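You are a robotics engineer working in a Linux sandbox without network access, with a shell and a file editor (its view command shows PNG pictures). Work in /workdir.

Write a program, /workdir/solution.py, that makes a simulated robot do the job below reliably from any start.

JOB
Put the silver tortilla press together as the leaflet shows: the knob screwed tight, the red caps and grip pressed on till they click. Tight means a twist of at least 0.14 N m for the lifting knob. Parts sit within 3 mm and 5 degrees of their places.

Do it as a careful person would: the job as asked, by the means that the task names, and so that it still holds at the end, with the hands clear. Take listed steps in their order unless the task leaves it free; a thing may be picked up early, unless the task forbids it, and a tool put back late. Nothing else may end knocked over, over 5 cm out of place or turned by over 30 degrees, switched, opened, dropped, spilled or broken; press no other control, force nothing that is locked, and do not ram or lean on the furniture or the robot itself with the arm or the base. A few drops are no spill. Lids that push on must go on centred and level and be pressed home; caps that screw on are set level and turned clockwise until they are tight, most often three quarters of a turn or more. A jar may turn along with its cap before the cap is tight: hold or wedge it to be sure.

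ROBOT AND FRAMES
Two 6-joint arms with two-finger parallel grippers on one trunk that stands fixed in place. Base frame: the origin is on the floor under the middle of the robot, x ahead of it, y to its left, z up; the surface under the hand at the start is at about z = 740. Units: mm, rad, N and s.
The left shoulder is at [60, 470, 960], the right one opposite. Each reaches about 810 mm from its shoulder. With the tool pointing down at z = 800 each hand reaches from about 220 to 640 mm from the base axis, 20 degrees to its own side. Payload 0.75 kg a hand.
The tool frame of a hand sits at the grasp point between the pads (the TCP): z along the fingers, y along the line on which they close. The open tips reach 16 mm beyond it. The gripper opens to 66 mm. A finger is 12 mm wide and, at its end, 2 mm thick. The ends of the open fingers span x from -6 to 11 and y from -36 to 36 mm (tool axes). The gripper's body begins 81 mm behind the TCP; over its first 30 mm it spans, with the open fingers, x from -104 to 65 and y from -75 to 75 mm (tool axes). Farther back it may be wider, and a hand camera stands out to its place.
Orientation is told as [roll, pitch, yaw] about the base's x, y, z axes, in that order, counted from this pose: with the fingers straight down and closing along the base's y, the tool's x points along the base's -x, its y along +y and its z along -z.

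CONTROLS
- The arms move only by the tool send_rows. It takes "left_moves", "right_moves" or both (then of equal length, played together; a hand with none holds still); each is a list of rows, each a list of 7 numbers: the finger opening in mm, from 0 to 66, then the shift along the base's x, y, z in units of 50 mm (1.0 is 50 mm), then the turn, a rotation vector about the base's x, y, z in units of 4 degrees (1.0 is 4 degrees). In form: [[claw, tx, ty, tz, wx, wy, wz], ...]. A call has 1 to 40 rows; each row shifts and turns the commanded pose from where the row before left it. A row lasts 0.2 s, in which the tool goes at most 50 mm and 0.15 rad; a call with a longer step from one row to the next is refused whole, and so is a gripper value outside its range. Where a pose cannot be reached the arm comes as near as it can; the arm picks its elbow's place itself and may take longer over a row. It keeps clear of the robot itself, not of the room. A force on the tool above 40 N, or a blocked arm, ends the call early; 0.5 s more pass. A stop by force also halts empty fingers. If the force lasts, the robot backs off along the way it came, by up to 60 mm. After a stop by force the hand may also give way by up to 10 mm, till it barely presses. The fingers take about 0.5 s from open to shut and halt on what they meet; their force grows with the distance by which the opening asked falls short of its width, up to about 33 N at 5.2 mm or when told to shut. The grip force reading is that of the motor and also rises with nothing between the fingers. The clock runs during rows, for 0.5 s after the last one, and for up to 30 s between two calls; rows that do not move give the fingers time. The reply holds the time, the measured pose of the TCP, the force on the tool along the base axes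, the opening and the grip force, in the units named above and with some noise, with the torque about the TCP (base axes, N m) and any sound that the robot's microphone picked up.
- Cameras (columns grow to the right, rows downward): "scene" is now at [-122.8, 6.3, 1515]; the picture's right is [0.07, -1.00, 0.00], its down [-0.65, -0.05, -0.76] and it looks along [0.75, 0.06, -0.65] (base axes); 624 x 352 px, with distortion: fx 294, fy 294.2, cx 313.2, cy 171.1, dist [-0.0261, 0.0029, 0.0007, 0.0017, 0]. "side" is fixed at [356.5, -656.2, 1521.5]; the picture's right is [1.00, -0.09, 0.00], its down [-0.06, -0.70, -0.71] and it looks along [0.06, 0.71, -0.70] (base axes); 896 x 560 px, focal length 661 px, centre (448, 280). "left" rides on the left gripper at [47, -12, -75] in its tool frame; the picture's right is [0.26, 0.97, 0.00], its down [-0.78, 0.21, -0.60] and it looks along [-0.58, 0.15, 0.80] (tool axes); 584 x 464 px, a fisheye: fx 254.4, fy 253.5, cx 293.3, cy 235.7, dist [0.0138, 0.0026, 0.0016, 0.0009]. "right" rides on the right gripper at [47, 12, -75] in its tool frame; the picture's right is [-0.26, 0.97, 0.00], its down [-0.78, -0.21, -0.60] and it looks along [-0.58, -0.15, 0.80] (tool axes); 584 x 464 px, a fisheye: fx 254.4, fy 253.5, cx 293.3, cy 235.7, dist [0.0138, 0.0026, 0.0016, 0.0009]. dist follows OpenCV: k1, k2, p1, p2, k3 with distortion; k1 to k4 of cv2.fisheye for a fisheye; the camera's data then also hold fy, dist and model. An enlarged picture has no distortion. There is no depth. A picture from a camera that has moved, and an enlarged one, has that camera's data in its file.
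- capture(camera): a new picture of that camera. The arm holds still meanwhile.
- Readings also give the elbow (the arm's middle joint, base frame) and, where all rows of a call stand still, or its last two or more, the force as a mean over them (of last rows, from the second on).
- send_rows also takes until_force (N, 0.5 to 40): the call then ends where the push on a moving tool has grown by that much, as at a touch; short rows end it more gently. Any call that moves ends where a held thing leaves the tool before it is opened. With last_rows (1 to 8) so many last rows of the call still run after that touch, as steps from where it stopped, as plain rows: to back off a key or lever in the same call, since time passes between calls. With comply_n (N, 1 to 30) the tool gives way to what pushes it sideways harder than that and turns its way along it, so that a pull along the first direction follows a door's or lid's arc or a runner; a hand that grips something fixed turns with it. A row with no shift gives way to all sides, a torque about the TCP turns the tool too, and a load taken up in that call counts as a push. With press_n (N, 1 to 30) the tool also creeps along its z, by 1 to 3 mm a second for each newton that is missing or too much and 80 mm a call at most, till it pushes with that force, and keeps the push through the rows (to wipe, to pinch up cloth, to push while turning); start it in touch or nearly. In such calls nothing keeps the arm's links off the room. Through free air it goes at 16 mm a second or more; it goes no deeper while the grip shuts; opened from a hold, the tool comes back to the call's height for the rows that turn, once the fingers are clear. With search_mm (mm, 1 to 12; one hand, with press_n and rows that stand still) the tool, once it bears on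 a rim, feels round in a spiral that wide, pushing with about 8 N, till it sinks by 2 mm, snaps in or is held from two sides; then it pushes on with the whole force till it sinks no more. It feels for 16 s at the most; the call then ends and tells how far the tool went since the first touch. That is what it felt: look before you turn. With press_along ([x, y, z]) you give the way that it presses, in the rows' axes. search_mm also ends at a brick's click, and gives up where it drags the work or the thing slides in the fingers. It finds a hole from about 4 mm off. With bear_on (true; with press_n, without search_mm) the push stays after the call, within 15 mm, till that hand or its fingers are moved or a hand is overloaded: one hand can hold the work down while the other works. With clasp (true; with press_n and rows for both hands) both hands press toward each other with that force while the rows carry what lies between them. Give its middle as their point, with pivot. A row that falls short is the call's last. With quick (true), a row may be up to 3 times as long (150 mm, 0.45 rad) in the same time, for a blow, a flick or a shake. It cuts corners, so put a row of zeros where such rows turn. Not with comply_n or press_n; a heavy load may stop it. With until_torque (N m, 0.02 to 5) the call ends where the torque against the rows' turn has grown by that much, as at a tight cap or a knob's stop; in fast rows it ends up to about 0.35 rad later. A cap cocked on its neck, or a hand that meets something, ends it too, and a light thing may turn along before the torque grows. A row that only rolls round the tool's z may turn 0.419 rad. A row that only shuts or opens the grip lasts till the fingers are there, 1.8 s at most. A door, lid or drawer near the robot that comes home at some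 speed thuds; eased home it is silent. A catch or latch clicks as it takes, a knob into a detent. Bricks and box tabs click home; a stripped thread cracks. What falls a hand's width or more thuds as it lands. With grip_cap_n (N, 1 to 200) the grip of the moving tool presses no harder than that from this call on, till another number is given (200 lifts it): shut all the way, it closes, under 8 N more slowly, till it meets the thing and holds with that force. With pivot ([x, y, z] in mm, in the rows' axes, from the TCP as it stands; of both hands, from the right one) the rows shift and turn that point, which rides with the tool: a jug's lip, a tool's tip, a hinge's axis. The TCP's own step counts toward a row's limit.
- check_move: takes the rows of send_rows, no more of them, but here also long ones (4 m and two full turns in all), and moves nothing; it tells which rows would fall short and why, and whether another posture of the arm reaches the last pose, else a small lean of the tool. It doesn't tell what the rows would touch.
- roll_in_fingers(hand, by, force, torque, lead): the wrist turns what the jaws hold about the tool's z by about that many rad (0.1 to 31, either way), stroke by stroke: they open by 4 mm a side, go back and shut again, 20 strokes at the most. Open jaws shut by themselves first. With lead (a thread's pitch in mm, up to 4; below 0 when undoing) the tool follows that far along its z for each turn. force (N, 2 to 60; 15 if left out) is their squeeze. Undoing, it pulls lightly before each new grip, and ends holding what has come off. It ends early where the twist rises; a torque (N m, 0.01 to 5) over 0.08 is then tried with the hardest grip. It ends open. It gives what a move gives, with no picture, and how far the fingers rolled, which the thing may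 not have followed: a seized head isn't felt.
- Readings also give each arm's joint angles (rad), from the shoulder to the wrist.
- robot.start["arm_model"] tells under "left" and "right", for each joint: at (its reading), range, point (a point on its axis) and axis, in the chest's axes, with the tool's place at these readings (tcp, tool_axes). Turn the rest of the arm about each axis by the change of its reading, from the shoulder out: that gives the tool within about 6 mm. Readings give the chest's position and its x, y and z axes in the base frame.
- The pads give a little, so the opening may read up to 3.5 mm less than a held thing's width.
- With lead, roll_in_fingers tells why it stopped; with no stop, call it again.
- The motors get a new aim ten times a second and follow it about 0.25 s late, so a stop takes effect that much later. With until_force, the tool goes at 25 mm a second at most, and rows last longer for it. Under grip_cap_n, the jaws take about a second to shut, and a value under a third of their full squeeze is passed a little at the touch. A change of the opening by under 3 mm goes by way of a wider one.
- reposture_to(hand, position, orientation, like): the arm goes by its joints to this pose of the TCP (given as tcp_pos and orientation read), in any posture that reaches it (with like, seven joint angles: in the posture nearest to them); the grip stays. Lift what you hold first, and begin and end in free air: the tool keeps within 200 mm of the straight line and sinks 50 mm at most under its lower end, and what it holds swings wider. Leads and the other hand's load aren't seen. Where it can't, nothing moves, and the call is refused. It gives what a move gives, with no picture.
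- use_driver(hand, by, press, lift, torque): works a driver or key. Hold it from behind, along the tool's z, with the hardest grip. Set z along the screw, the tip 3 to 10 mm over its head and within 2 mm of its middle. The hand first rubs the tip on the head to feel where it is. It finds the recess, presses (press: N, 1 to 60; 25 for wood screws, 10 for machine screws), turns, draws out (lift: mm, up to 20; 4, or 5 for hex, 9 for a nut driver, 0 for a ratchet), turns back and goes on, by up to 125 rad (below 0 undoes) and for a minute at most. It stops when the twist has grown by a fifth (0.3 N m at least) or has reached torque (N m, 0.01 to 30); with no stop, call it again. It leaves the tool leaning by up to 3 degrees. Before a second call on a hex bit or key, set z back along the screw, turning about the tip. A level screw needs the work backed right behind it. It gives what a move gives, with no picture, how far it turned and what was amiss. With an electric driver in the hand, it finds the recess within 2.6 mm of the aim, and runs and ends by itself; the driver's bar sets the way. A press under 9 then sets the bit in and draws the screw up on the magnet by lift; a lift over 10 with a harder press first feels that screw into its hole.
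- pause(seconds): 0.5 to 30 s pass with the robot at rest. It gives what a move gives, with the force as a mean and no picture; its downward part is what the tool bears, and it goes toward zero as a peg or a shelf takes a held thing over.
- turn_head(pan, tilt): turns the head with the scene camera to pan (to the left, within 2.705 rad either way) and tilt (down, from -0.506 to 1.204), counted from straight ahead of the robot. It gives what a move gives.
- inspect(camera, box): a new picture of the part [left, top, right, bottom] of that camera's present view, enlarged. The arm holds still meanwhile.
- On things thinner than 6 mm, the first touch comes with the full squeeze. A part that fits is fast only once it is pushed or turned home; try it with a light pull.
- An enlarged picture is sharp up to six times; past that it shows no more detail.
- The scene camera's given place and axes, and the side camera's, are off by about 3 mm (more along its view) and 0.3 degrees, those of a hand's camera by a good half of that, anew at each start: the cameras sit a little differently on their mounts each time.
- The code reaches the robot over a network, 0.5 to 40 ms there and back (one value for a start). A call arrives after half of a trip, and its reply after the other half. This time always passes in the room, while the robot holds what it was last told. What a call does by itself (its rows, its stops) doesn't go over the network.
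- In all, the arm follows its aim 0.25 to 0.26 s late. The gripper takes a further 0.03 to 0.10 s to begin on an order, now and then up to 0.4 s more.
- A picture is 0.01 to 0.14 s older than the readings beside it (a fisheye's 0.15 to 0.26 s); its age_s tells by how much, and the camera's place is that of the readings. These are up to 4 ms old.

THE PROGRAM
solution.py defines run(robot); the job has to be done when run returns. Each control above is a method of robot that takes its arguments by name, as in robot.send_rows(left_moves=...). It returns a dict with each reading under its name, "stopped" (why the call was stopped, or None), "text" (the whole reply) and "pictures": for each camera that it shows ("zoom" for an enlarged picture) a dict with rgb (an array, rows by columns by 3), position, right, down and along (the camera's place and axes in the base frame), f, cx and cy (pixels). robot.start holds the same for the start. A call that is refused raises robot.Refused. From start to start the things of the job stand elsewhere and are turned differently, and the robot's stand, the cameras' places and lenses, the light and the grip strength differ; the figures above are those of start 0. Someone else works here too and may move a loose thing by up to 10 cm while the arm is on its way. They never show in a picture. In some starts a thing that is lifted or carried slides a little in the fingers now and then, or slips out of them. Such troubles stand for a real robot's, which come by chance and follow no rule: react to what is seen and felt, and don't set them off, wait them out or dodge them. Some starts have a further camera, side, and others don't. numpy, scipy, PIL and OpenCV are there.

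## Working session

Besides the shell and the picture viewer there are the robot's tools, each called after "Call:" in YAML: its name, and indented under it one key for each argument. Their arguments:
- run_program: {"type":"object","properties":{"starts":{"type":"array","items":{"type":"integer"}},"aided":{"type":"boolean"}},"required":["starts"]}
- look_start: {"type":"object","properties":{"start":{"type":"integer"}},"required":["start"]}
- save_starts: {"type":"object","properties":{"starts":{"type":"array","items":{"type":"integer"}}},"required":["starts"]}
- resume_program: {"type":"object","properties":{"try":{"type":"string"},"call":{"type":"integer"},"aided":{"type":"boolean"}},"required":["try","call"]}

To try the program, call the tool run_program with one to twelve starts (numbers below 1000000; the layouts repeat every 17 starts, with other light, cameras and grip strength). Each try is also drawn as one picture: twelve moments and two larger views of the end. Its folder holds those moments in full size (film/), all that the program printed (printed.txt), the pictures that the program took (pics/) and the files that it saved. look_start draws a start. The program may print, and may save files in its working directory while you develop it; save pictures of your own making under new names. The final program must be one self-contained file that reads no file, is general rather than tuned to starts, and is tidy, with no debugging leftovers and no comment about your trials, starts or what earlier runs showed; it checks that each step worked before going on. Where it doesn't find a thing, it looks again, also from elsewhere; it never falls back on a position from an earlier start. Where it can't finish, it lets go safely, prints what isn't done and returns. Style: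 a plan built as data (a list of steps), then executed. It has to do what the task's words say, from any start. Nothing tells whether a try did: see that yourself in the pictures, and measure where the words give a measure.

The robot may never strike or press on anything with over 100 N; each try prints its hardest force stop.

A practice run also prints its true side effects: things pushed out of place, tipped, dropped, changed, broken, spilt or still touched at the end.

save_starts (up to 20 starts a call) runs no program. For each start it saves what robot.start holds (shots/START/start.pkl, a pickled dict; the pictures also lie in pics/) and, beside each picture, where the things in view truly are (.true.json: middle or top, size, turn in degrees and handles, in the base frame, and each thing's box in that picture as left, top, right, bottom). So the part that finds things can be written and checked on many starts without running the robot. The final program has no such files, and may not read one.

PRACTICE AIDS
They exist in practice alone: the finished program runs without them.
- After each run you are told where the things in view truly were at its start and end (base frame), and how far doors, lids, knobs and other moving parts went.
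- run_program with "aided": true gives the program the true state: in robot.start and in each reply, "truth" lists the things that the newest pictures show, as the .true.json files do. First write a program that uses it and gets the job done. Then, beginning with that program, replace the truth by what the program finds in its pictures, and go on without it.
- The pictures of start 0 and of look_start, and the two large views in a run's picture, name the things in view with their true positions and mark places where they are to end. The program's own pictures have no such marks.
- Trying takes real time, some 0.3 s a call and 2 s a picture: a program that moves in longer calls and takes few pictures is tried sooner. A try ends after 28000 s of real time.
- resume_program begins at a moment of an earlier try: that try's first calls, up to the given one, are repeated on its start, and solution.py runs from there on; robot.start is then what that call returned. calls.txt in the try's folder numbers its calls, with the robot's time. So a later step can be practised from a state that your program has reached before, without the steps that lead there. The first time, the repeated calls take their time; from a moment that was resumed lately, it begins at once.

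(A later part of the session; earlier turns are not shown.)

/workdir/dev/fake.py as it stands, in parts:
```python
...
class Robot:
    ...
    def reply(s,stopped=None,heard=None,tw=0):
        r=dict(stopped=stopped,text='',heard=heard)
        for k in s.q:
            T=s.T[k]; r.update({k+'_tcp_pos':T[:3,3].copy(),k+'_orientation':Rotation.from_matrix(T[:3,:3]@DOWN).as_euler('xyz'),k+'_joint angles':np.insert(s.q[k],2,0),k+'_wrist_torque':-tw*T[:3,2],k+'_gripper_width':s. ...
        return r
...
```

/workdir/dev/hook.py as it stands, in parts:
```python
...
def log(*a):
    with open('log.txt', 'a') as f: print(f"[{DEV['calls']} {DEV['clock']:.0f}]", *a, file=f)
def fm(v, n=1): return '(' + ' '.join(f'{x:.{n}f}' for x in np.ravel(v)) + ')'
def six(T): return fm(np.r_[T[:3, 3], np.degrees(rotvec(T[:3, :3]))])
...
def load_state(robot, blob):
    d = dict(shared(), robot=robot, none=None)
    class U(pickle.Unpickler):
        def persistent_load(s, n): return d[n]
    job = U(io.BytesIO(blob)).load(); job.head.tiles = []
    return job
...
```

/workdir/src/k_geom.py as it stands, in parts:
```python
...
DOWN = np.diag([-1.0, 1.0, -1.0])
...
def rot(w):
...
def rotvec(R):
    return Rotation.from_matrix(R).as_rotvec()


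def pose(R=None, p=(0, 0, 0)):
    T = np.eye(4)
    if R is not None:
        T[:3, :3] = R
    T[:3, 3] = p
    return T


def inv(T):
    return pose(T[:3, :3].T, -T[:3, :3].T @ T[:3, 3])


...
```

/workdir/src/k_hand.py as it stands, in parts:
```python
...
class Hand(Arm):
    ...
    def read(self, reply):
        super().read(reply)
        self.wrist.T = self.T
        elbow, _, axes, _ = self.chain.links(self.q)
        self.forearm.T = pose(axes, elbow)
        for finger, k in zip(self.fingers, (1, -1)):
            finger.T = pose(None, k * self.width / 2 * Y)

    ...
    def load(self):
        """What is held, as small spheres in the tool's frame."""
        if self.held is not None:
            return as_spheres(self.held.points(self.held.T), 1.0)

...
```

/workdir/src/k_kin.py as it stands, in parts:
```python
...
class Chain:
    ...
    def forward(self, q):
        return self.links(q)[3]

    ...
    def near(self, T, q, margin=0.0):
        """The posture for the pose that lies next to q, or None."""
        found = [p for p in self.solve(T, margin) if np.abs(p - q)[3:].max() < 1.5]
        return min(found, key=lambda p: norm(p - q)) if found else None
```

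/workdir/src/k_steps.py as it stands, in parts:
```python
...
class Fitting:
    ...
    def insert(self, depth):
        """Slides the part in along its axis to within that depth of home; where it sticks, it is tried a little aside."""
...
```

Call:
run_program:
  starts: [0,3,7]

```text
start 0: the program ran to its end; ended at 634 s after 504 calls; force stops 1, the hardest at 40 N; side effects: kit roja is still touched; picture: runs/041_start0/film.png
truly, at the start (base frame, mm): press base middle [558.0, 137.0, 798.0], turned -74.0 degrees; lower press plate middle [668.0, 466.0, 766.0], turned -115.0 degrees; upper press plate middle [588.0, -105.0, 772.0], turned -90.0 degrees; press lever middle [497.0, 376.0, 770.0], turned -180.0 degrees; pivot pin middle [447.0, -240.0, 792.0], turned -90.0 degrees; pivot pin middle [507.0, -240.0, 792.0], turned -90.0 degrees; pin cap middle [356.0, -176.0, 749.0], turned 55.0 degrees; pin cap middle [457.0, -153.0, 761.0], turned -89.0 degrees; lever grip middle [430.0, 387.0, 791.0], turned -92.0 degrees; lifting knob middle [679.0, -291.0, 753.0], turned 86.0 degrees; red salsa jar middle [452.0, -385.0, 776.0], turned -100.0 degrees; green salsa jar middle [472.0, -475.0, 776.0], turned -98.0 degrees; blue parts board middle [572.0, 110.0, 768.0], turned -90.0 degrees
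truly, at the end (base frame, mm): press base middle [360.0, -23.0, 793.0], turned -98.0 degrees; lower press plate middle [360.0, -23.0, 787.0], turned 82.0 degrees; upper press plate middle [380.0, -27.0, 801.0], turned -98.0 degrees; press lever middle [497.0, 375.0, 770.0], turned -180.0 degrees; pivot pin middle [470.0, -32.0, 802.0], turned -9.0 degrees; pivot pin middle [507.0, -240.0, 792.0], turned -90.0 degrees; pin cap middle [357.0, -229.0, 749.0], turned 55.0 degrees; pin cap middle [295.0, -218.0, 749.0], turned -80.0 degrees; lever grip middle [430.0, 387.0, 791.0], turned -92.0 degrees; lifting knob middle [679.0, -291.0, 753.0], turned 86.0 degrees; red salsa jar middle [452.0, -385.0, 776.0], turned -101.0 degrees; green salsa jar middle [472.0, -475.0, 776.0], turned -98.0 degrees; masa flour box middle [492.0, -580.0, 777.0], turned -7.0 degrees; blue parts board middle [572.0, 110.0, 768.0], turned -90.0 degrees; brown carton left wall middle [297.0, -665.0, 748.0], turned to 2.0 degrees (shut 90.0, open 0.0); brown carton left top flap middle [382.0, -665.0, 748.0], turned to 0.0 degrees (shut 90.0, open 0.0)
truly, parts that move: brown carton left wall turns from 90 (shut) to 0 (open) degrees: 2 at the start, 2 to 2 on the way, 2 at the end; brown carton left bottom flap turns from 90 (shut) to 0 (open) degrees: 0 at the start, 0 to 0 on the way, 0 at the end; brown carton left top flap turns from 90 (shut) to 0 (open) degrees: 0 at the start, 0 to 0 on the way, 0 at the end
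[28] the cap is not where it should be
[160] the lower plate is not where it should be
[221] the lower plate is not where it should be
[504] the right hand fell short (stopped in row 24 (right hand): the force on the tool passed its limit at 40 N (the readings are from after the stop); the commanded pose is now the measured one)
gave up at press a cap on the hinge pin

start 3: the program ran to its end; ended at 648 s after 529 calls; force stops 0; side effects: none; picture: runs/041_start3/film.png
truly, at the start (base frame, mm): press base middle [613.0, 98.0, 798.0], turned 91.0 degrees; lower press plate middle [685.0, 337.0, 766.0], turned -89.0 degrees; upper press plate middle [646.0, -143.0, 772.0], turned -89.0 degrees; press lever middle [550.0, 336.0, 770.0], turned -179.0 degrees; pivot pin middle [507.0, -280.0, 792.0], turned -89.0 degrees; pivot pin middle [567.0, -279.0, 792.0], turned -89.0 degrees; pin cap middle [411.0, -176.0, 749.0], turned 23.0 degrees; pin cap middle [640.0, -340.0, 751.0], turned -16.0 degrees; lever grip middle [433.0, 273.0, 779.0], turned -26.0 degrees; lifting knob middle [485.0, -225.0, 765.0], turned -76.0 degrees; brown carton left wall middle [347.0, -715.0, 748.0], turned to 2.0 degrees (shut 90.0, open 0.0); brown carton left bottom flap middle [262.0, -715.0, 748.0], turned to 0.0 degrees (shut 90.0, open 0.0); brown carton middle [347.0, -745.0, 742.0], turned -90.0 degrees; brown carton front bottom flap middle [258.0, -745.0, 742.0], turned to 0.0 degrees (shut 90.0, open 0.0); brown carton left top flap middle [432.0, -715.0, 748.0], turned to 0.0 degrees (shut 90.0, open 0.0); brown carton front top flap middle [436.0, -745.0, 742.0], turned to 0.0 degrees (shut 90.0, open 0.0)
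truly, at the end (base frame, mm): press base middle [370.0, -47.0, 786.0], turned 88.0 degrees; lower press plate middle [371.0, -48.0, 780.0], turned -92.0 degrees; upper press plate middle [351.0, -42.0, 792.0], turned 91.0 degrees; press lever middle [550.0, 336.0, 770.0], turned -179.0 degrees; pivot pin middle [261.0, -47.0, 784.0], turned 178.0 degrees; pivot pin middle [567.0, -279.0, 792.0], turned -89.0 degrees; pin cap middle [262.0, -10.0, 784.0], turned 178.0 degrees; pin cap middle [640.0, -340.0, 751.0], turned -16.0 degrees; lever grip middle [433.0, 273.0, 779.0], turned -26.0 degrees; lifting knob middle [407.0, -88.0, 802.0], turned -48.0 degrees; blue parts board middle [628.0, 72.0, 768.0], turned -89.0 degrees; red salsa jar middle [506.0, -450.0, 776.0], turned -100.0 degrees; green salsa jar middle [522.0, -525.0, 776.0], turned -98.0 degrees
truly, parts that move: brown carton left wall turns from 90 (shut) to 0 (open) degrees: 2 at the start, 2 to 2 on the way, 2 at the end; brown carton left bottom flap turns from 90 (shut) to 0 (open) degrees: 0 at the start, 0 to 0 on the way, 0 at the end; brown carton front bottom flap turns from 90 (shut) to 0 (open) degrees: 0 at the start, 0 to 0 on the way, 0 at the end; brown carton left top flap turns from 90 (shut) to 0 (open) degrees: 0 at the start, 0 to 0 on the way, 0 at the end; brown carton front top flap turns from 90 (shut) to 0 (open) degrees: 0 at the start, 0 to 0 on the way, 0 at the end
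[231] the upper plate is not where it should be
[479] the right fingers shut to 0 mm, not 30
[506] the base is not where it should be
[529] the base is not where it should be
gave up at screw the knob tight

start 7: the program ran to its end; ended at 774 s after 624 calls; force stops 0; side effects: none; picture: runs/041_start7/film.png
truly, at the start (base frame, mm): press base middle [488.0, 266.0, 798.0], turned -83.0 degrees; lower press plate middle [636.0, 554.0, 766.0], turned -10.0 degrees; upper press plate middle [587.0, 45.0, 772.0], turned -90.0 degrees; press lever middle [497.0, 526.0, 770.0], turned -180.0 degrees; pivot pin middle [447.0, -90.0, 792.0], turned -90.0 degrees; pivot pin middle [507.0, -90.0, 792.0], turned -90.0 degrees; pin cap middle [694.0, 180.0, 761.0], turned 173.0 degrees; pin cap middle [431.0, -174.0, 749.0], turned -136.0 degrees; lever grip middle [722.0, 289.0, 791.0], turned -85.0 degrees; lifting knob middle [379.0, -30.0, 753.0], turned 122.0 degrees; red salsa jar middle [452.0, -235.0, 776.0], turned -100.0 degrees; green salsa jar middle [472.0, -325.0, 776.0], turned -98.0 degrees; blue parts board middle [572.0, 260.0, 768.0], turned -90.0 degrees
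truly, at the end (base frame, mm): press base middle [363.0, 52.0, 793.0], turned -90.0 degrees; lower press plate middle [362.0, 51.0, 787.0], turned -92.0 degrees; upper press plate middle [381.0, 52.0, 801.0], turned -90.0 degrees; press lever middle [497.0, 525.0, 770.0], turned -180.0 degrees; pivot pin middle [472.0, 55.0, 802.0], turned -176.0 degrees; pivot pin middle [507.0, -91.0, 792.0], turned -98.0 degrees; pin cap middle [694.0, 180.0, 761.0], turned 173.0 degrees; pin cap middle [472.0, 18.0, 802.0], turned 180.0 degrees; lever grip middle [722.0, 289.0, 791.0], turned -85.0 degrees; lifting knob middle [325.0, 100.0, 805.0], turned -139.0 degrees; brown carton left wall middle [297.0, -515.0, 748.0], turned to 2.0 degrees (shut 90.0, open 0.0); brown carton left bottom flap middle [212.0, -515.0, 748.0], turned to 0.0 degrees (shut 90.0, open 0.0); brown carton middle [297.0, -545.0, 742.0], turned -90.0 degrees; brown carton left top flap middle [382.0, -515.0, 748.0], turned to 0.0 degrees (shut 90.0, open 0.0); brown carton front bottom flap middle [208.0, -545.0, 742.0], turned to 0.0 degrees (shut 90.0, open 0.0); brown carton front top flap middle [386.0, -545.0, 742.0], turned to 0.0 degrees (shut 90.0, open 0.0)
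truly, parts that move: brown carton left wall turns from 90 (shut) to 0 (open) degrees: 2 at the start, 2 to 2 on the way, 2 at the end; brown carton left bottom flap turns from 90 (shut) to 0 (open) degrees: 0 at the start, 0 to 0 on the way, 0 at the end; brown carton left top flap turns from 90 (shut) to 0 (open) degrees: 0 at the start, 0 to 0 on the way, 0 at the end; brown carton front bottom flap turns from 90 (shut) to 0 (open) degrees: 0 at the start, 0 to 0 on the way, 0 at the end; brown carton front top flap turns from 90 (shut) to 0 (open) degrees: 0 at the start, 0 to 0 on the way, 0 at the end
[96] no hand can put the cap in its place
[557] the left fingers shut to 0 mm, not 30
[593] the left hand cannot reach so far
[624] the left hand cannot reach so far
gave up at screw the knob tight
```

```bash
cd /workdir; cat > dev/l.sh <<'E'
#!/bin/bash
# l.sh RUN_START from to [width]: log lines between two call numbers, compact
awk -v a=$2 -v b=$3 '{n=substr($1,2)+0} n>=a && n<=b' /workdir/runs/$1/log.txt | sed 's/ tool ([^)]*)\( ([^)]*)\)\?//; s/  */ /g; s/-0\.0/0/g; s/\.0\b//g' | cut -c1-${4:-170}
E
chmod +x dev/l.sh; grep -h TROUBLE runs/041_start*/log.txt | cut -c1-220; dev/l.sh 041_start0 24 29; dev/l.sh 041_start0 155 161;  dev/l.sh 041_start0 185 222
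```

```text
[28 76] TROUBLE the cap is not where it should be @ bring_near park hop pick take look
[160 229] TROUBLE the lower plate is not where it should be @ lay bring come_in look look
[221 309] TROUBLE the lower plate is not where it should be @ lay bring come_in look look
[504 634] TROUBLE the right hand fell short (stopped in row 24 (right hand): the force on the tool passed its limit at 40 N (the readings are from after the stop); the commanded pose is now the measured one) @ press_on b
[231 311] TROUBLE the upper plate is not where it should be @ lay bring fetch pick take look
[479 607] TROUBLE the right fingers shut to 0 mm, not 30 @ screw_tight pinch
[506 630] TROUBLE the base is not where it should be @ screw_tight look
[529 648] TROUBLE the base is not where it should be @ screw_tight look
[96 147] TROUBLE no hand can put the cap in its place @ bring_near park goals
[557 738] TROUBLE the left fingers shut to 0 mm, not 30 @ screw_tight pinch
[593 757] TROUBLE the left hand cannot reach so far @ survey search go travel
[624 772] TROUBLE the left hand cannot reach so far @ survey search go travel
[24 6] survey base(560,135,753 y-74 t1) upper(570,-108,752 y-90 t1) lower(670,466,752 y65 t1) lever(497,470,770 y-180 t0) pin(451,-245,752 y-2 t0) pin(511,-245,752 y5 t0)
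[24 6] take right cap (357,-180,740 y9 t0) s0 c0.3
[28 76] look r 32 FAIL cap:0.00/60 (0 0 0) 
[28 76] TROUBLE the cap is not where it should be @ bring_near park hop pick take look
[160 229] look lr 32 FAIL base:0.48/360 lower:0.34/277 (0 0 0) (0 0 0) slip(-0.8 0.7 0.4 -0.5 0.4 -0.3)
[160 229] TROUBLE the lower plate is not where it should be @ lay bring come_in look look
[161 235] put (292,252,740 y-60 t0)
[200 258] survey base(361,-14,747 y-93 t7) upper(322,-374,741 y148 t0) lower(294,261,741 y119 t1) lever(495,475,771 y-179 t1) pin(449,-240,752 y-9 t0) pin(510,-240,752 y-
[200 258] take left lower plate (294,261,741 y119 t1) s0 c0.5
[204 281] look l 32 ok lower:0.79/157 (-8.8 8.9 2) 
[208 285] look l 3 ok lower:0.76/70 (-1.4 0.3 0.4) 
[212 289] pinched w11.3 off (0 -0.8 0.6 0.3 -0.2 -0.2)
[215 292] look l 3 ok lower:0.69/56 (0.4 1.1 0.5) slip(-0.9 1 0.5 0 -0.4 0.8)
[221 309] look lr 32 FAIL base:0.43/295 lower:0.43/201 (0 0 0) (0 0 0) slip(-0.9 1 0.5 0 -0.4 0.8)
[221 309] TROUBLE the lower plate is not where it should be @ lay bring come_in look look
[222 316] put (292,250,740 y-60 t0)
```

```bash
cd /workdir; cat dev/mont.py | head -20; python3 dev/mont.py 3 520 runs/041_start0/ov/0028.jpg runs/041_start0/ov/0160.jpg runs/041_start0/ov/0221.jpg
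```

```text
import cv2,sys,numpy as np
def mont(files,out,cols=2,w=896,label=True):
    ims=[]
    for f in files:
        i=cv2.imread(f) if isinstance(f,str) else f
        i=cv2.resize(i,(w,int(w*i.shape[0]/i.shape[1])),interpolation=cv2.INTER_AREA if i.shape[1]>w else cv2.INTER_CUBIC)
        if label and isinstance(f,str): cv2.putText(i,'/'.join(f.split('/')[-3:]).replace('pics/',''),(4,14),0,0.45,(0,255,255),1)
        ims.append(i)
    H=max(i.shape[0] for i in ims)
    ims=[np.pad(i,((0,H-i.shape[0]),(0,0),(0,0))) for i in ims]
    while len(ims)%cols: ims.append(ims[0]*0)
    cv2.imwrite(out,np.vstack([np.hstack(ims[k:k+cols]) for k in range(0,len(ims),cols)]))
if __name__=='__main__':
    mont(sys.argv[3:],'/workdir/pics/a.png',int(sys.argv[1]),int(sys.argv[2]))
```

View /workdir/pics/a.png

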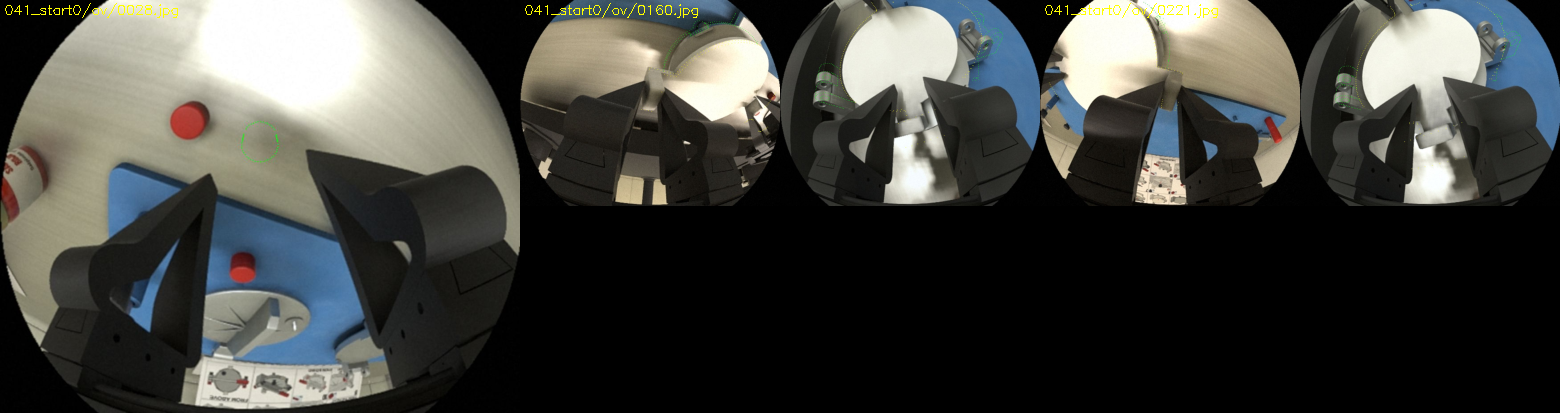

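```bash
cd /workdir; python3 dev/mont.py 1 1500 runs/041_start0/ov/0221.jpg; dev/l.sh 041_start0 222 300 150 | grep -v "pinched\|survey" | tail -22; grep -h "lower:" runs/041_start[37]/log.txt | grep "base:" | sed 's/ tool.*//' | cut -c1-90 | awk 'NR%2' | head -12
```

```text
[222 316] put (292,250,740 y-60 t0)
[225 326] look l 3 ok lower:0.72/58 (-0.8 0.1 3) slip(0.8 0.9 1.9 -0.9 -5.8 0.1)
[232 333] look l 32 ok lower:0.88/87 (0.3 2.8 1.4) 
[259 338] take left lower plate (296,258,741 y120 t1) s0 c0.5
[263 360] look l 32 ok lower:0.78/155 (-6.7 7.2 2.1) 
[267 363] look l 3 ok lower:0.77/69 (-0.8 -0.1 0.3) 
[272 368] look l 3 ok lower:0.69/55 (-0.7 1 0.6) slip(-1.2 1 0.8 0.1 -1.7 0.5)
[278 382] look lr 32 ok base:0.63/350 lower:0.79/236 (-2.6 0.6 14.4) (-2.7 -5.8 -2.1) slip(-1.9 -0.8 2.4 -7.6 0.3 -0.9)
[278 382] error (-7 -2 36.7) mid (-5.2 -2 36.6) base (356,-18,745 y-93 t6)
[279 385] steer (0 0 12) -> (0.2 0.8 11.2)
[282 386] look lr 3 ok base:0.65/355 lower:0.76/212 (0.4 -1.1 -10.1) (0.7 0.3 0) slip(-2.7 -0.1 0.7 -2.5 -0.1 -0.1)
[282 386] error (1.1 1.1 21.1) mid (-0.4 1 21) base (356,-18,746 y-93 t6)
[286 390] push (0 0 -4) -> (1.8 1.3 1.8)
[289 391] look lr 3 ok base:0.66/467 lower:0.81/196 (0.8 0.4 -2.5) (0.2 0.4 -1.2) slip(-2.7 0.6 0.2 -1.4 -0.1 0.3)
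[289 391] error (2 0.8 3) mid (1.6 0.8 3) base (356,-17,746 y-93 t6)
[290 393] push (0 0 7) -> (0.1 1 5.2)
[293 394] look lr 3 ok base:0.67/364 lower:0.78/202 (0.6 -0.5 -0.3) (0.3 -0.5 -0.1) slip(-2.8 0.1 0.3 -1.1 -0.3 0.8)
[293 394] error (0.4 0.9 6) mid (0.4 0.8 6) base (356,-18,746 y-94 t6)
[296 398] push (0 0 -4) -> (0.7 0.1 0.8)
[299 398] look lr 3 ok base:0.63/437 lower:0.79/205 (0.3 -0.2 -0.6) (0.1 -0.1 0.1) slip(-2.6 0 0.2 -0.9 -0.2 0.8)
[299 398] error (0.9 0 1.6) mid (0.8 0 1.6) base (356,-18,746 y-94 t6)
[300 400] push (0 0 7) -> (-1.2 -1.2 3.8)
[180 261]    look lr 32 ok base:0.49/273 lower:0.87/161 (0.2 0.3 5.2) (1.7 -4.8 0.1)
[192 271]    look lr 3 ok base:0.55/476 lower:0.83/191 (-0.6 0.1 -1.2) (-0.0 0.3 0.1)
[205 281]    look lr 3 ok base:0.48/462 lower:0.83/192 (0.2 0.2 -1.1) (0.4 -0.1 2.1)
[218 291]    look lr 3 ok base:0.54/466 lower:0.84/192 (0.2 -0.1 -0.7) (0.1 -0.3 0.1)
[273 366]    look rl 32 ok base:0.44/321 upper:0.56/374 lower:0.58/141 (1.0 0.7 -0.1) (-4.
[287 379]    look rl 3 ok base:0.46/336 upper:0.56/403 lower:0.57/157 (-0.3 -0.1 -0.1) (-0
[300 389]    look rl 3 ok base:0.45/411 upper:0.55/352 lower:0.46/182 (0.2 -0.2 -0.3) (-0.
[326 426]    look rl 32 ok base:0.56/283 upper:0.57/330 lower:0.55/56 pin:0.57/199 (0.0 -0
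[340 439]    look rl 3 ok base:0.57/349 upper:0.49/311 lower:0.61/39 pin:0.60/169 (0.6 0.3
[361 461]    look rl 15 ok base:0.60/444 upper:0.53/398 lower:0.58/141 pin:0.61/113 (1.0 0
[388 500]    look r 3 ok base:0.65/96 upper:0.71/91 lower:0.56/10 pin:0.77/67 (1.2 -1.0 -0
[404 513]    look lr 3 ok base:0.59/232 upper:0.67/134 lower:0.75/48 pin:0.77/54 cap:0.70/
```

View /workdir/pics/a.png

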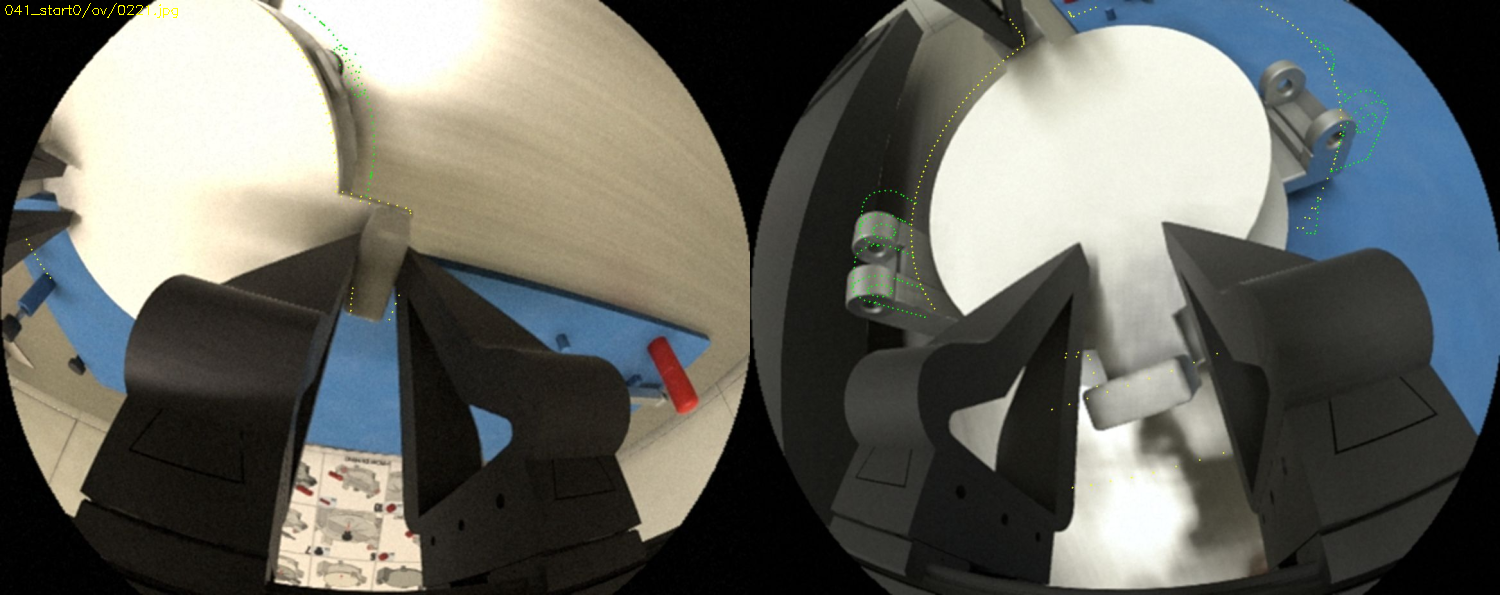

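```bash
cd /workdir; dev/l.sh 041_start0 300 504 130 | grep -v "look \|survey" | cut -d' ' -f1,3- | awk '{printf "%s | ", $0} NR%3==0{print ""}' | cut -c1-330; echo; grep "^\[504.*TROUBLE" runs/041_start0/log.txt | sed 's/.*@//'; ls runs/041_start0/film | tail -3
```

```text
[300 push (0 0 7) -> (-1.2 -1.2 3.8) | [303 error (-0.9 -1 4.1) mid (-0.9 -1 4.1) base (356,-18,746 y-93 t6) | [309 push (0 0 -4) -> (-0.3 0.2 1.2) | 
[312 error (0.1 0.4 1.7) mid (0 0.4 1.7) base (356,-18,746 y-93 t6) | [313 push (0 0 -4) -> (1.9 1.1 2.3) | [319 left; misfits lower(1.3 0.4) | 
[319 STEP 2 lay the upper plate between the low ears | [320 take right upper plate (321,-377,741 y148 t0) s30 c0.3 | [330 pinched w11.8 off (0.9 -0.6 1.5 0.1 0 0) | 
[341 error (9.6 -1.2 54.8) mid (9.3 -1.1 55) base (356,-15,746 y-94 t5) | [345 steer (-4 0 35) -> (-3.9 0.5 35.1) | [348 error (2 1.1 31.3) mid (0.3 1.2 32.8) base (357,-13,746 y-93 t6) | 
[349 steer (-4 0 29) -> (-3.8 -0.8 29) | [350 push (-4 0 20.5) -> (-3.7 -1.9 20.6) | [351 push (6 0 16.5) -> (0.4 -3.4 13.1) | 
[352 push (4 0 12) -> (0.7 -1.7 12.2) | [355 error (0.9 -0.8 18.4) mid (1.6 -1.2 12.7) base (357,-13,746 y-93 t6) | [356 push (0 0 6) -> (0.3 0.6 5.4) | 
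[359 error (-0.5 0.1 2.8) mid (-0.5 0.3 4.6) base (358,-13,746 y-93 t7) | [362 push (0 0 -4) -> (0.2 0.7 2.7) | [365 error (0.4 1 0.2) mid (-0.4 1 0.7) base (357,-13,746 y-93 t6) | 
[366 push (0 0 -4) -> (0.2 1.2 1.4) | [372 left; misfits upper(1.4 0.8) lower(1.6 0.4) | [372 STEP 3 push a pin through the hinge | 
[373 take right pin (449,-242,752 y-13 t0) s-75 c0.5 | [382 pinched w21.2 off (0.3 1.3 2.2 -0.2 -0.1 -0.8) | [385 put (326,129,744 y-150 t83) | 
[399 take left pin (330,130,743 y-152 t84) s-90 c0.5 | [411 pinched w20.6 off (0.4 -1.8 -1.5 -0.4 0.3 -0.2) | [414 put (273,98,744 y60 t83) | 
[425 take left pin (275,96,744 y60 t85) s-48 c0.8 | [437 pinched w20.6 off (0.1 0.1 -0.3 0.2 -0.4 -0.4) | [446 error (0.6 -2.3 83.9) mid (-1.5 -2 83.8) base (360,-16,746 y-92 t7) | 
[447 steer (0 0 66) -> (1 1.5 65.3) | [450 error (2 1.7 65.9) mid (1.1 1.6 65.9) base (360,-16,746 y-92 t6) | [454 steer (0 0 63) -> (0.9 -0.6 62.5) | 
[455 push (0 0 52.5) -> (-1.2 0.9 54.5) | [456 push (0 0 44.5) -> (-4.4 2.1 53.2) | [459 error (-0.6 1.3 55.2) mid (-2.4 1.4 55.1) base (359,-16,746 y-93 t6) | 
[464 steer (0 0 59.2) -> (1.8 0.8 58.7) | [465 push (0 0 48.7) -> (0 0.2 54.6) | [466 push (0 0 44.6) -> (1.5 -0.7 47.7) | 
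[467 push (0 0 37.7) -> (1.8 0.2 38.8) | [468 push (0 0 28.8) -> (1.7 0.2 32) | [469 push (0 0 22) -> (1.6 0.3 24.8) | 
[470 push (0 0 14.8) -> (1.5 0.3 17.7) | [471 push (0 0 7.7) -> (0.8 0.6 13.4) | [472 push (0 0 3.4) -> (0.6 1.3 10.6) | 
[475 error (1.3 1.6 12.1) mid (1 0.3 12.1) base (360,-18,746 y-93 t6) | [479 steer (1.7 0 16.1) -> (2.1 0.4 16.6) | [480 push (1.7 0 6.6) -> (1.4 2.3 11.8) | 
[481 push (1.7 0 1.8) -> (0.6 3.3 8.4) | [482 push (1.7 0 -1.6) -> (1 4.7 4.3) | [483 push (1.7 0 -4.5) -> (0.7 5.2 2.7) | 
[486 error (-0.5 2 16.1) mid (0.6 -0.1 16) base (362,-22,746 y-98 t6) | [490 steer (-1.7 0 20.1) -> (-1.4 -0.2 20.2) | [491 push (-1.7 0 10.2) -> (-0.9 -0.1 14.4) | 
[492 push (-1.7 0 4.4) -> (-0.4 -0.3 5.8) | [493 push (-1.7 0 -4.2) -> (-0.7 0.1 -0.5) | [496 error (-1.4 0 0.5) mid (-0.3 0 0.5) base (363,-23,746 y-98 t6) | 
[502 left; misfits upper(1.8 0.8) lower(1.5 0.6) pin(1.7 0.8) | [502 STEP 4 press a cap on the hinge pin | [503 take right cap (296,-215,740 y48 t1) s-48 c0.6 | 
[504 ! send_rows stopped: stopped in row 24 (right hand): the force on the tool passed its limit at 40 N (the readings are fr | [504 TROUBLE the right hand fell short (stopped in row 24 (right hand): the force on the tool passed its limit at 40 N (the r | 

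 press_on bring fetch pick take go travel carry_out
09_423s.png
10_525s.png
11_634s.png
```

```bash
cd /workdir; cat > dev/c.py <<'P'
"""c.py RUN a b : readings of calls"""
import sys,pickle,numpy as np
np.set_printoptions(precision=2,suppress=True,linewidth=200)
def calls(run):
    f=open(f'/workdir/runs/{run}/calls.pk','rb'); out={}
    while True:
        try: n,name,k,r=pickle.load(f); out[n]=(name,k,r)
        except EOFError: return out
if __name__=='__main__':
    C=calls(sys.argv[1])
    for n in range(int(sys.argv[2]),int(sys.argv[3])+1):
        name,k,r=C[n]
        for s in ('left','right'):
            if s+'_moves' in k: print(n,s[0],len(k[s+'_moves']),'claw',k[s+'_moves'][-1][0],np.round(r[s+'_tcp_pos'],1),np.degrees(r[s+'_orientation']).round(),'F',np.array(r[s+'_contact_force']),'w',r[s+'_gripper_width'],'q',np.delete(r[s+'_joint angles'],2) if len(sys.argv)>4 else '')
P
python3 dev/c.py 041_start0 503 504 q; python3 -c "
import json,glob
for f in glob.glob('shots/0/pics/*scene*.true.json'):
    for t in json.load(open(f)) if isinstance(json.load(open(f)),list) else json.load(open(f))['things']:
        if 'jar' in t['name'] or 'box' in t['name'] or 'board' in t['name']: print(t)
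"; python3 dev/mont.py 1 800 runs/041_start0/film/11_634s.png
```

```text
503 l 15 claw 35.8 [ 269.7  451.6 1049.3] [  1.  -2. -52.] F [ 4.2 -1.8  1.3] w 35.7 q [ 0.07 -0.52  2.09  0.02  1.53 -0.84]
504 r 24 claw 43.8 [ 330.9 -244.4  812.7] [  1.  45. -42.] F [-0.3  1.4  4.9] w 43.7 q [0.33 0.54 1.93 0.74 1.21 0.61]
{'name': 'red salsa jar', 'centre': [452.0, -385.0, 776.0], 'size': [54.0, 54.0, 72.0], 'yaw': -100.0, 'tilt': 0, 'foot_top_z': [740.0, 812.0], 'box': [445, 224, 470, 251]}
{'name': 'green salsa jar', 'centre': [472.0, -475.0, 776.0], 'size': [54.0, 54.0, 72.0], 'yaw': -98.0, 'tilt': 0, 'foot_top_z': [740.0, 812.0], 'box': [472, 220, 499, 248]}
{'name': 'blue parts board', 'centre': [572.0, 110.0, 768.0], 'size': [780.0, 330.0, 57.0], 'yaw': -90.0, 'tilt': 0, 'foot_top_z': [740.0, 797.0], 'box': [173, 174, 422, 255]}
```

View /workdir/pics/a.png

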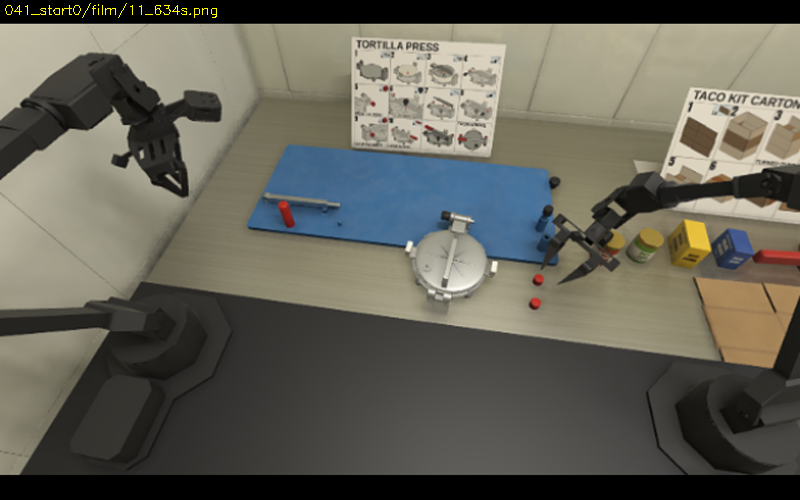

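```bash
cd /workdir; dev/l.sh 041_start3 420 482 150 | grep -v "survey" | cut -d' ' -f1,3- | awk '{printf "%s | ", $0} NR%2==0{print ""}' | cut -c1-300; python3 dev/c.py 041_start3 464 479; ls runs/041_start3/ov | tail -8 | tr '\n' ' '
```

```text
[425 look lr 15 ok base:0.56/312 upper:0.68/259 lower:0.68/101 pin:0.85/66 cap:0.75/98 (-0.1 0.8 0)  | [425 left; misfits upper(1.2 0.8) lower(0.7 0.2) pin(1.1 1.5) cap(1.4 0.1) | 
[425 STEP 5 set the knob on its stud | [426 take right knob (497,-371,740 y11 t0) s0 c0.3 | 
[429 look r 32 ok knob:0.87/63 (-2.9 0.7 0.8)  | [435 look r 3 ok knob:0.84/64 (-1.2 1.7 -0.3)  | 
[437 pinched w27.8 off (0.5 -0.7 0.1 0.2 -0.1 -0.1) | [440 look r 3 ok knob:0.77/57 (-0.9 0.1 -0.4) slip(-1.5 0.1 -0.4 0.1 1.9 0) | 
[443 look r 32 ok base:0.54/209 upper:0.53/228 lower:0.57/71 pin:0.00/0 knob:0.69/60 cap:0.78/21 (0 -0.3 -0.6) (-0.8 -6.6 -0.1) slip(-1.9 0.1 -0. | [443 error (1.9 5 35.7) mid (1.7 4.7 35.7) base (370,-51,740 y88 t1) | 
[445 steer (0 0 17.9) -> (-0.9 -0.6 17.3) | [447 look r 3 ok base:0.53/168 upper:0.51/186 lower:0.56/49 pin:0.00/0 knob:0.72/59 cap:0.00/0 (-0.4 0.1 0.1) (-1 0.6 -0.6) slip(-2.1 0.2 -0.9 1. | 
[447 error (-1.5 -0.8 17.6) mid (-1.4 -0.6 17.6) base (371,-49,740 y88 t0) | [451 steer (0 0 14.9) -> (-0.4 -0.3 15.1) | 
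[452 push (0 0 5.1) -> (0.6 -0.5 9.6) | [453 push (0 0 1) -> (0.6 0.4 5.4) | 
[455 look r 3 ok base:0.58/109 upper:0.49/170 lower:0.54/35 pin:0.00/0 knob:0.72/57 cap:0.00/0 (0.2 -0.3 0.3) (1.1 0.3 0.3) slip(-2 0.1 -0.6 1.3  | [455 error (0.9 -0.5 5.4) mid (1 -0.5 5.4) base (370,-50,740 y88 t0) | 
[460 look r 15 ok base:0.55/212 upper:0.55/240 lower:0.09/36 pin:0.00/0 knob:0.88/64 cap:0.80/22 (-0.5 -1.1 1)  | [460 left; misfits upper(1.9 0.8) lower(1.5 1.8) pin(0.7 0.1) knob(6 2.3) cap(0.2 0.3) | 
[460 STEP 6 screw the knob tight | [462 roll 0.54 -> 0.55 twist 02 w45.8 | 
[464 look r 15 ok base:0.53/123 upper:0.55/154 lower:0.00/47 pin:0.00/0 knob:0.80/52 cap:0.00/0 (-1.6 -1.5 -0.5)  | [465 roll -2.60 -> -2.60 twist 0.00 w45.8 | 
[467 look r 15 ok base:0.53/115 upper:0.53/91 lower:0.07/27 pin:0.84/48 knob:0.67/42 cap:0.00/0 (1.1 2.8 2.7)  | [474 roll 2.50 -> 2.49 twist 0.06 w27.2 | 
[476 roll -2.60 -> -2.61 twist 01 w44.2 | [479 TROUBLE the right fingers shut to 0 mm, not 30 @ screw_tight pinch | 
465 r 11 claw 46.0 [405.5 -95.  841.7] [  -1.   -1. -165.] F [-5.3 -5.3  0.5] w 45.8 q 
468 r 5 claw 46.0 [ 404.9 -103.7  822.5] [   2.   -3. -165.] F [-2.8 -4.2  1.6] w 45.8 q 
469 r 2 claw 46.0 [406.2 -96.9 823.8] [   2.   -1. -164.] F [ 1.5  2.4 -1.4] w 45.8 q 
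470 r 2 claw 46.0 [409.  -92.4 828.9] [   3.    0. -164.] F [-0.4 -1.4 -3.1] w 45.8 q 
471 r 2 claw 46.0 [407.  -94.6 826.7] [   3.   -0. -164.] F [ 5.3  6.4 -1.9] w 45.8 q 
472 r 2 claw 46.0 [407.6 -96.6 826.1] [   3.   -0. -165.] F [ 5.8  6.4 -1.6] w 45.8 q 
473 r 1 claw 0.0 [407.5 -96.7 826.4] [   3.   -0. -165.] F [1.6 1.9 0.1] w 27.6 q 
474 r 37 claw 0.0 [405.3 -96.9 833.1] [  1.  -4. -93.] F [-5.7 -4.9 -4. ] w 27.2 q 
475 r 1 claw 44.0 [405.7 -96.9 833.3] [  1.  -4. -94.] F [-3.4 -4.2  0.1] w 44.2 q 
476 r 19 claw 44.0 [407.7 -96.8 832.7] [   2.    0. -162.] F [-3.  -3.5 -1.2] w 44.2 q 
477 r 1 claw 0.0 [408.6 -96.1 835.4] [   2.   -0. -161.] F [-2.7 -3.4 -1.3] w 0.0 q 
478 r 2 claw 0.0 [409.2 -95.3 837.4] [   2.    0. -161.] F [-4.7 -3.9 -0.8] w 0.0 q 
479 r 1 claw 44.0 [409.4 -94.6 837.5] [   2.    0. -161.] F [1.9 0.9 0.2] w 43.6 q 
0443.jpg 0447.jpg 0455.jpg 0460.jpg 0464.jpg 0467.jpg 0506.jpg 0529.jpg 
```

```bash
cd /workdir; cat > dev/ld.py <<'P'
"""helpers: load(run, call) -> job from a saved state"""
import sys,os
_argv=sys.argv; sys.argv=sys.argv[:1]
os.environ['OMP_NUM_THREADS']='1'
for m in 'geom cam solid fit kin arm parts kinds room hand find look plan haul job steps'.split():
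    exec(compile(open(f'/workdir/src/k_{m}.py').read(),f'/workdir/src/k_{m}.py','exec'))
os.makedirs('/tmp/w',exist_ok=True); os.chdir('/tmp/w'); exec(open('/workdir/dev/hook.py').read()); sys.argv=_argv
def calls(run):
    f=open(f'/workdir/runs/{run}/calls.pk','rb'); out={}
    while True:
        try: n,*r=pickle.load(f); out[n]=r
        except EOFError: return out
def load(run,call): return load_state(None,pickle.load(open(f'/workdir/runs/{run}/st_{call}.pkl','rb'))[1])
P
cat > /tmp/t.py <<'P'
exec(open('/workdir/dev/ld.py').read())
run='041_start3'; job=load(run,460); C=calls(run); h=job.hands[1]; q=h.aim+h.lead; T=h.chain.forward(q); print('trim',h.trim*1e3,h.heading)
for n in range(461,480):
    name,k,r=C[n][:3]
    if 'right_moves' in k:
        for row in k['right_moves']:
            T=pose(rot(np.radians(4*np.array(row[4:])))@T[:3,:3],T[:3,3]+50*np.array(row[1:4])); q=h.chain.near(T,q)
        m=np.delete(r['right_joint angles'],2); print(n,len(k['right_moves']),'q',(m*1e3).round(),'aim-q',(1e3*(q-m)).round(),'cmd z %.1f z %.1f'%(T[2,3],r['right_tcp_pos'][2]))
P
python3 /tmp/t.py; grep -n "def stroke\|def screw" -A28 old/dev/ops.py old/dev/e*.py 2>/dev/null | head -5; ls old/dev | tr '\n' ' '
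```

```text
trim [ -7.4 -20.7  -7.   16.4   2.8  -9.6] [ 0. -1. -1.  0.  1. -1.]
461 2 q [ 829.  670. 1297.   -9. 1164.   59.] aim-q [ -5.   4. -13.  14.   7.  -3.] cmd z 844.1 z 842.0
462 2 q [ 829.  674. 1293.  -16. 1175.  548.] aim-q [-5. -0. -9. 21. -4. -8.] cmd z 844.1 z 841.8
465 11 q [  819.   677.  1286.    24.  1187. -2602.] aim-q [  5.  -3.  -2. -19. -16.   2.] cmd z 844.1 z 841.7
468 5 q [  817.   721.  1278.    -5.  1206. -2587.] aim-q [ 15.  -6.   6. -24. -26.  24.] cmd z 822.8 z 822.5
469 2 q [  834.   717.  1278.   -31.  1180. -2567.] aim-q [ 15. -46.   7. -28. -28.  26.] cmd z 845.7 z 823.8
470 2 q [  840.   717.  1258.   -44.  1183. -2557.] aim-q [ 12. -46.   9. -21. -23.  20.] cmd z 851.0 z 828.9
471 2 q [  840.   717.  1269.   -42.  1183. -2557.] aim-q [  4. -46.  19. -17. -22.  15.] cmd z 844.9 z 826.7
472 2 q [  838.   716.  1274.   -42.  1182. -2557.] aim-q [  4. -45.  14. -16. -20.  12.] cmd z 844.9 z 826.1
473 1 q [  836.   714.  1276.   -40.  1182. -2559.] aim-q [  6. -43.  12. -18. -20.  14.] cmd z 844.9 z 826.4
474 37 q [ 845.  707. 1265.  -54. 1211. 2487.] aim-q [ -3. -29.  26.  -4. -49.  13.] cmd z 840.3 z 833.1
475 1 q [ 845.  707. 1264.  -56. 1210. 2498.] aim-q [ -3. -29.  27.  -2. -48.   2.] cmd z 840.3 z 833.3
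476 19 q [  834.   700.  1279.   -38.  1183. -2608.] aim-q [  8. -29.   9. -20. -21.   8.] cmd z 844.9 z 832.7
477 1 q [  834.   700.  1269.   -38.  1194. -2620.] aim-q [  8. -29.  19. -20. -32.  20.] cmd z 844.9 z 835.4
478 2 q [  834.   700.  1262.   -38.  1201. -2620.] aim-q [  7. -28.  16. -18. -29.  13.] cmd z 847.0 z 837.4
479 1 q [  834.   700.  1262.   -37.  1197. -2621.] aim-q [  7. -28.  16. -19. -25.  14.] cmd z 847.0 z 837.5
e1.py e10.py e11.py e12.py e13.py e14.py e15.py e16.py e17.py e18.py e19.py e2.py e20.py e21.py e22.py e23.py e24.py e25.py e26.py e27.py e28.py e29.py e3.py e30.py e4.py e5.py e6.py e7.py e8.py e9.py h.py k_grasp.py m1.py m2.py m3.py m4.py m5.py m6.py ops.py t1.py t2.py t3.py 
```

```bash
cd /workdir; cat > /tmp/t.py <<'P'
exec(open('/workdir/dev/ld.py').read())
for run in ('041_start3','041_start7'):
  job=load(run,0); C=calls(run)
  for h in job.hands:
    s=h.side; T=h.chain.forward(h.aim+h.lead); E=[]; A=[]
    print(run,s,'start',h.reply[s+'_orientation'],h.reply[s+'_tcp_pos'],'FK-read',six(inv(h.T)@T))
    for n in sorted(C):
        name,k,r=C[n][:3]
        if s+'_moves' in k:
            for row in k[s+'_moves']: T=pose(rot(np.radians(4*np.array(row[4:])))@T[:3,:3],T[:3,3]+50*np.array(row[1:4]))
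            if r['stopped']: print('stop',n); break
            M=pose(Rotation.from_euler('xyz', r[s+'_orientation']).as_matrix() @ DOWN, r[s+'_tcp_pos'])
            E.append(np.r_[n,M[:3,3]-T[:3,3],1e3*rotvec(T[:3,:3].T@M[:3,:3])])
    E=np.array(E)
    for e in np.array_split(E,4): print('  ',fm(np.median(e,0),0),'sd',fm(e[:,1:].std(0),0))
P
python3 /tmp/t.py; python3 -c "
import sys; sys.path.insert(0,'dev'); from c import calls
C=calls('041_start3'); print(C[465][2]['text'][:600])"
```

```text
041_start3 left start [0.009, 0.009, -0.002] [319.1, 153.2, 1028.4] FK-read (0.1 -0.3 0.5 -0.0 0.1 -0.0)
   (126 -2 2 -2 5 -1 2) sd (6 6 7 18 8 16)
   (182 -5 3 -3 3 4 4) sd (3 3 11 17 13 6)
   (223 -2 5 -3 8 4 3) sd (3 3 12 23 14 10)
   (400 -4 5 1 23 0 -9) sd (4 3 7 9 17 7)
041_start3 right start [0.023, 0.028, 0.0] [316.4, -728.7, 1058.9] FK-read (-0.6 -0.0 -0.0 -0.0 -0.0 -0.0)
   (60 -4 -4 -3 4 -12 -5) sd (2 3 12 17 23 13)
   (268 -3 -3 -3 19 -1 -1) sd (3 3 8 18 15 11)
   (352 -3 -4 -0 8 -5 12) sd (2 3 6 12 19 12)
   (471 -3 -4 -7 14 -5 -0) sd (2 2 10 14 32 5)
041_start7 left start [0.009, 0.009, 0.0] [350.1, 229.8, 1079.1] FK-read (-0.3 0.0 -0.1 0.1 0.0 -0.0)
   (122 -4 3 -0 12 -9 1) sd (3 4 10 14 22 19)
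   (273 -3 2 2 5 -9 4) sd (3 5 10 20 10 19)
   (388 -5 4 -3 26 -25 -3) sd (3 3 9 17 18 12)
   (522 -3 5 -2 8 -24 -1) sd (2 3 7 16 23 8)
041_start7 right start [-0.014, 0.007, 0.001] [353.9, -13.6, 981.8] FK-read (-0.3 -0.3 0.5 0.0 0.1 0.0)
   (36 -2 -5 6 -18 2 -1) sd (2 2 9 7 16 4)
   (64 -2 -3 5 -19 -7 -0) sd (2 3 9 8 24 6)
   (452 -3 -3 8 -31 -21 -5) sd (2 2 7 10 9 10)
   (489 -4 -5 3 -41 2 11) sd (3 3 9 11 9 8)
clock: 578.5
left_tcp_pos: [268.5, 451.8, 1048.4]
left_orientation: [0.016, -0.03, -0.899]
left_contact_force: [0.9, 0.6, 0.8]
left_wrist_torque: [0.0, 0.05, 0.02]
left_gripper_width: 35.6
left_gripper_force: 0.1
left_joint angles: [0.077, -0.518, 0.0, 2.096, 0.01, 1.532, -0.822]
left_elbow: [-36.9, 477.9, 1249.9]
right_tcp_pos: [405.5, -95.0, 841.7]
right_orientation: [-0.014, -0.019, -2.873]
right_contact_force: [-5.3, -5.3, 0.5]
right_wrist_torque: [0.08, -0.1, 0.0]
right_gripper_width: 45.8
right_gripper_force: 0.1
right_joint angles: [0.819, 0.677, 0.0, 1.286, 0.024, 1.187, -2.602]
right_
```

```bash
cd /workdir; dev/l.sh 041_start3 480 529 200 | cut -d' ' -f1,3-; dev/l.sh 041_start3 227 232 200 | cut -d' ' -f1,3-; echo; dev/l.sh 041_start7 24 130 200 | grep -v "look\|pinched"| cut -d' ' -f1,3- | cut -c1-100; grep "557 \|survey" runs/041_start7/log.txt | tail -3 | cut -c1-100; python3 dev/mont.py 2 600 runs/041_start3/ov/0231.jpg runs/041_start3/ov/0506.jpg
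```

```text
[499 survey base(381,-49,740 y88 t1) lever(551,433,772 y-179 t1) pin(573,-281,752 y-13 t1) grip(436,275,740 y3 t0) cap(648,-333,751 y-111 t89) drift (-2.1 3.1 0)
[504 roll 0.54 -> 0.54 twist 02 w45.6
[506 look r 15 FAIL base:0.00/0 upper:0.00/0 lower:0.00/0 pin:0.00/0 knob:0.00/0 cap:0.00/0 (0 0 0) 
[506 look r 32 FAIL base:0.00/0 upper:0.00/0 lower:0.00/0 pin:0.00/0 knob:0.00/0 cap:0.00/0 (0 0 0) 
[506 TROUBLE the base is not where it should be @ screw_tight look
[523 survey base(376,-48,740 y88 t2) lever(551,433,772 y-179 t1) pin(573,-281,752 y-22 t1) grip(436,275,740 y3 t0) cap(648,-333,751 y-111 t89) drift (-2.1 3.1 0)
[527 roll 0.54 -> 0.55 twist 02 w45.6
[529 look r 15 FAIL base:0.00/0 upper:0.00/0 lower:0.00/0 pin:0.00/0 knob:0.00/0 cap:0.00/0 (0 0 0) 
[529 look r 32 FAIL base:0.00/0 upper:0.00/0 lower:0.00/0 pin:0.00/0 knob:0.00/0 cap:0.00/0 (0 0 0) 
[529 TROUBLE the base is not where it should be @ screw_tight look
[227 take right upper plate (373,-321,740 y-152 t0) s-30 c0.4
[231 look r 32 FAIL upper:0.08/240 (0 0 0) 
[231 TROUBLE the upper plate is not where it should be @ lay bring fetch pick take look

[36 put (294,4,740 y60 t0)
[47 take right knob (296,7,740 y63 t0) s0 c0.3
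[58 put (292,8,740 y60 t0)
[69 take left knob (293,10,740 y57 t1) s0 c0.3
[85 put (314,289,740 y-30 t0)
[96 TROUBLE no hand can put the cap in its place @ bring_near park goals
[109 survey base(490,274,753 y-83 t0) upper(569,51,752 y-90 t0) lower(640,563,753 y-10 t0) lever(499
[109 take left upper plate (569,51,752 y-90 t0) s50 c2.3
[122 draw to (485,86,752 y-115 t0)
[123 drawn (480,87,751 y-116 t2)
[126 put (284,490,740 y30 t0)
[557 738] TROUBLE the left fingers shut to 0 mm, not 30 @ screw_tight pinch
[593 757] TROUBLE the left hand cannot reach so far @ survey search go travel
[624 772] TROUBLE the left hand cannot reach so far @ survey search go travel
```

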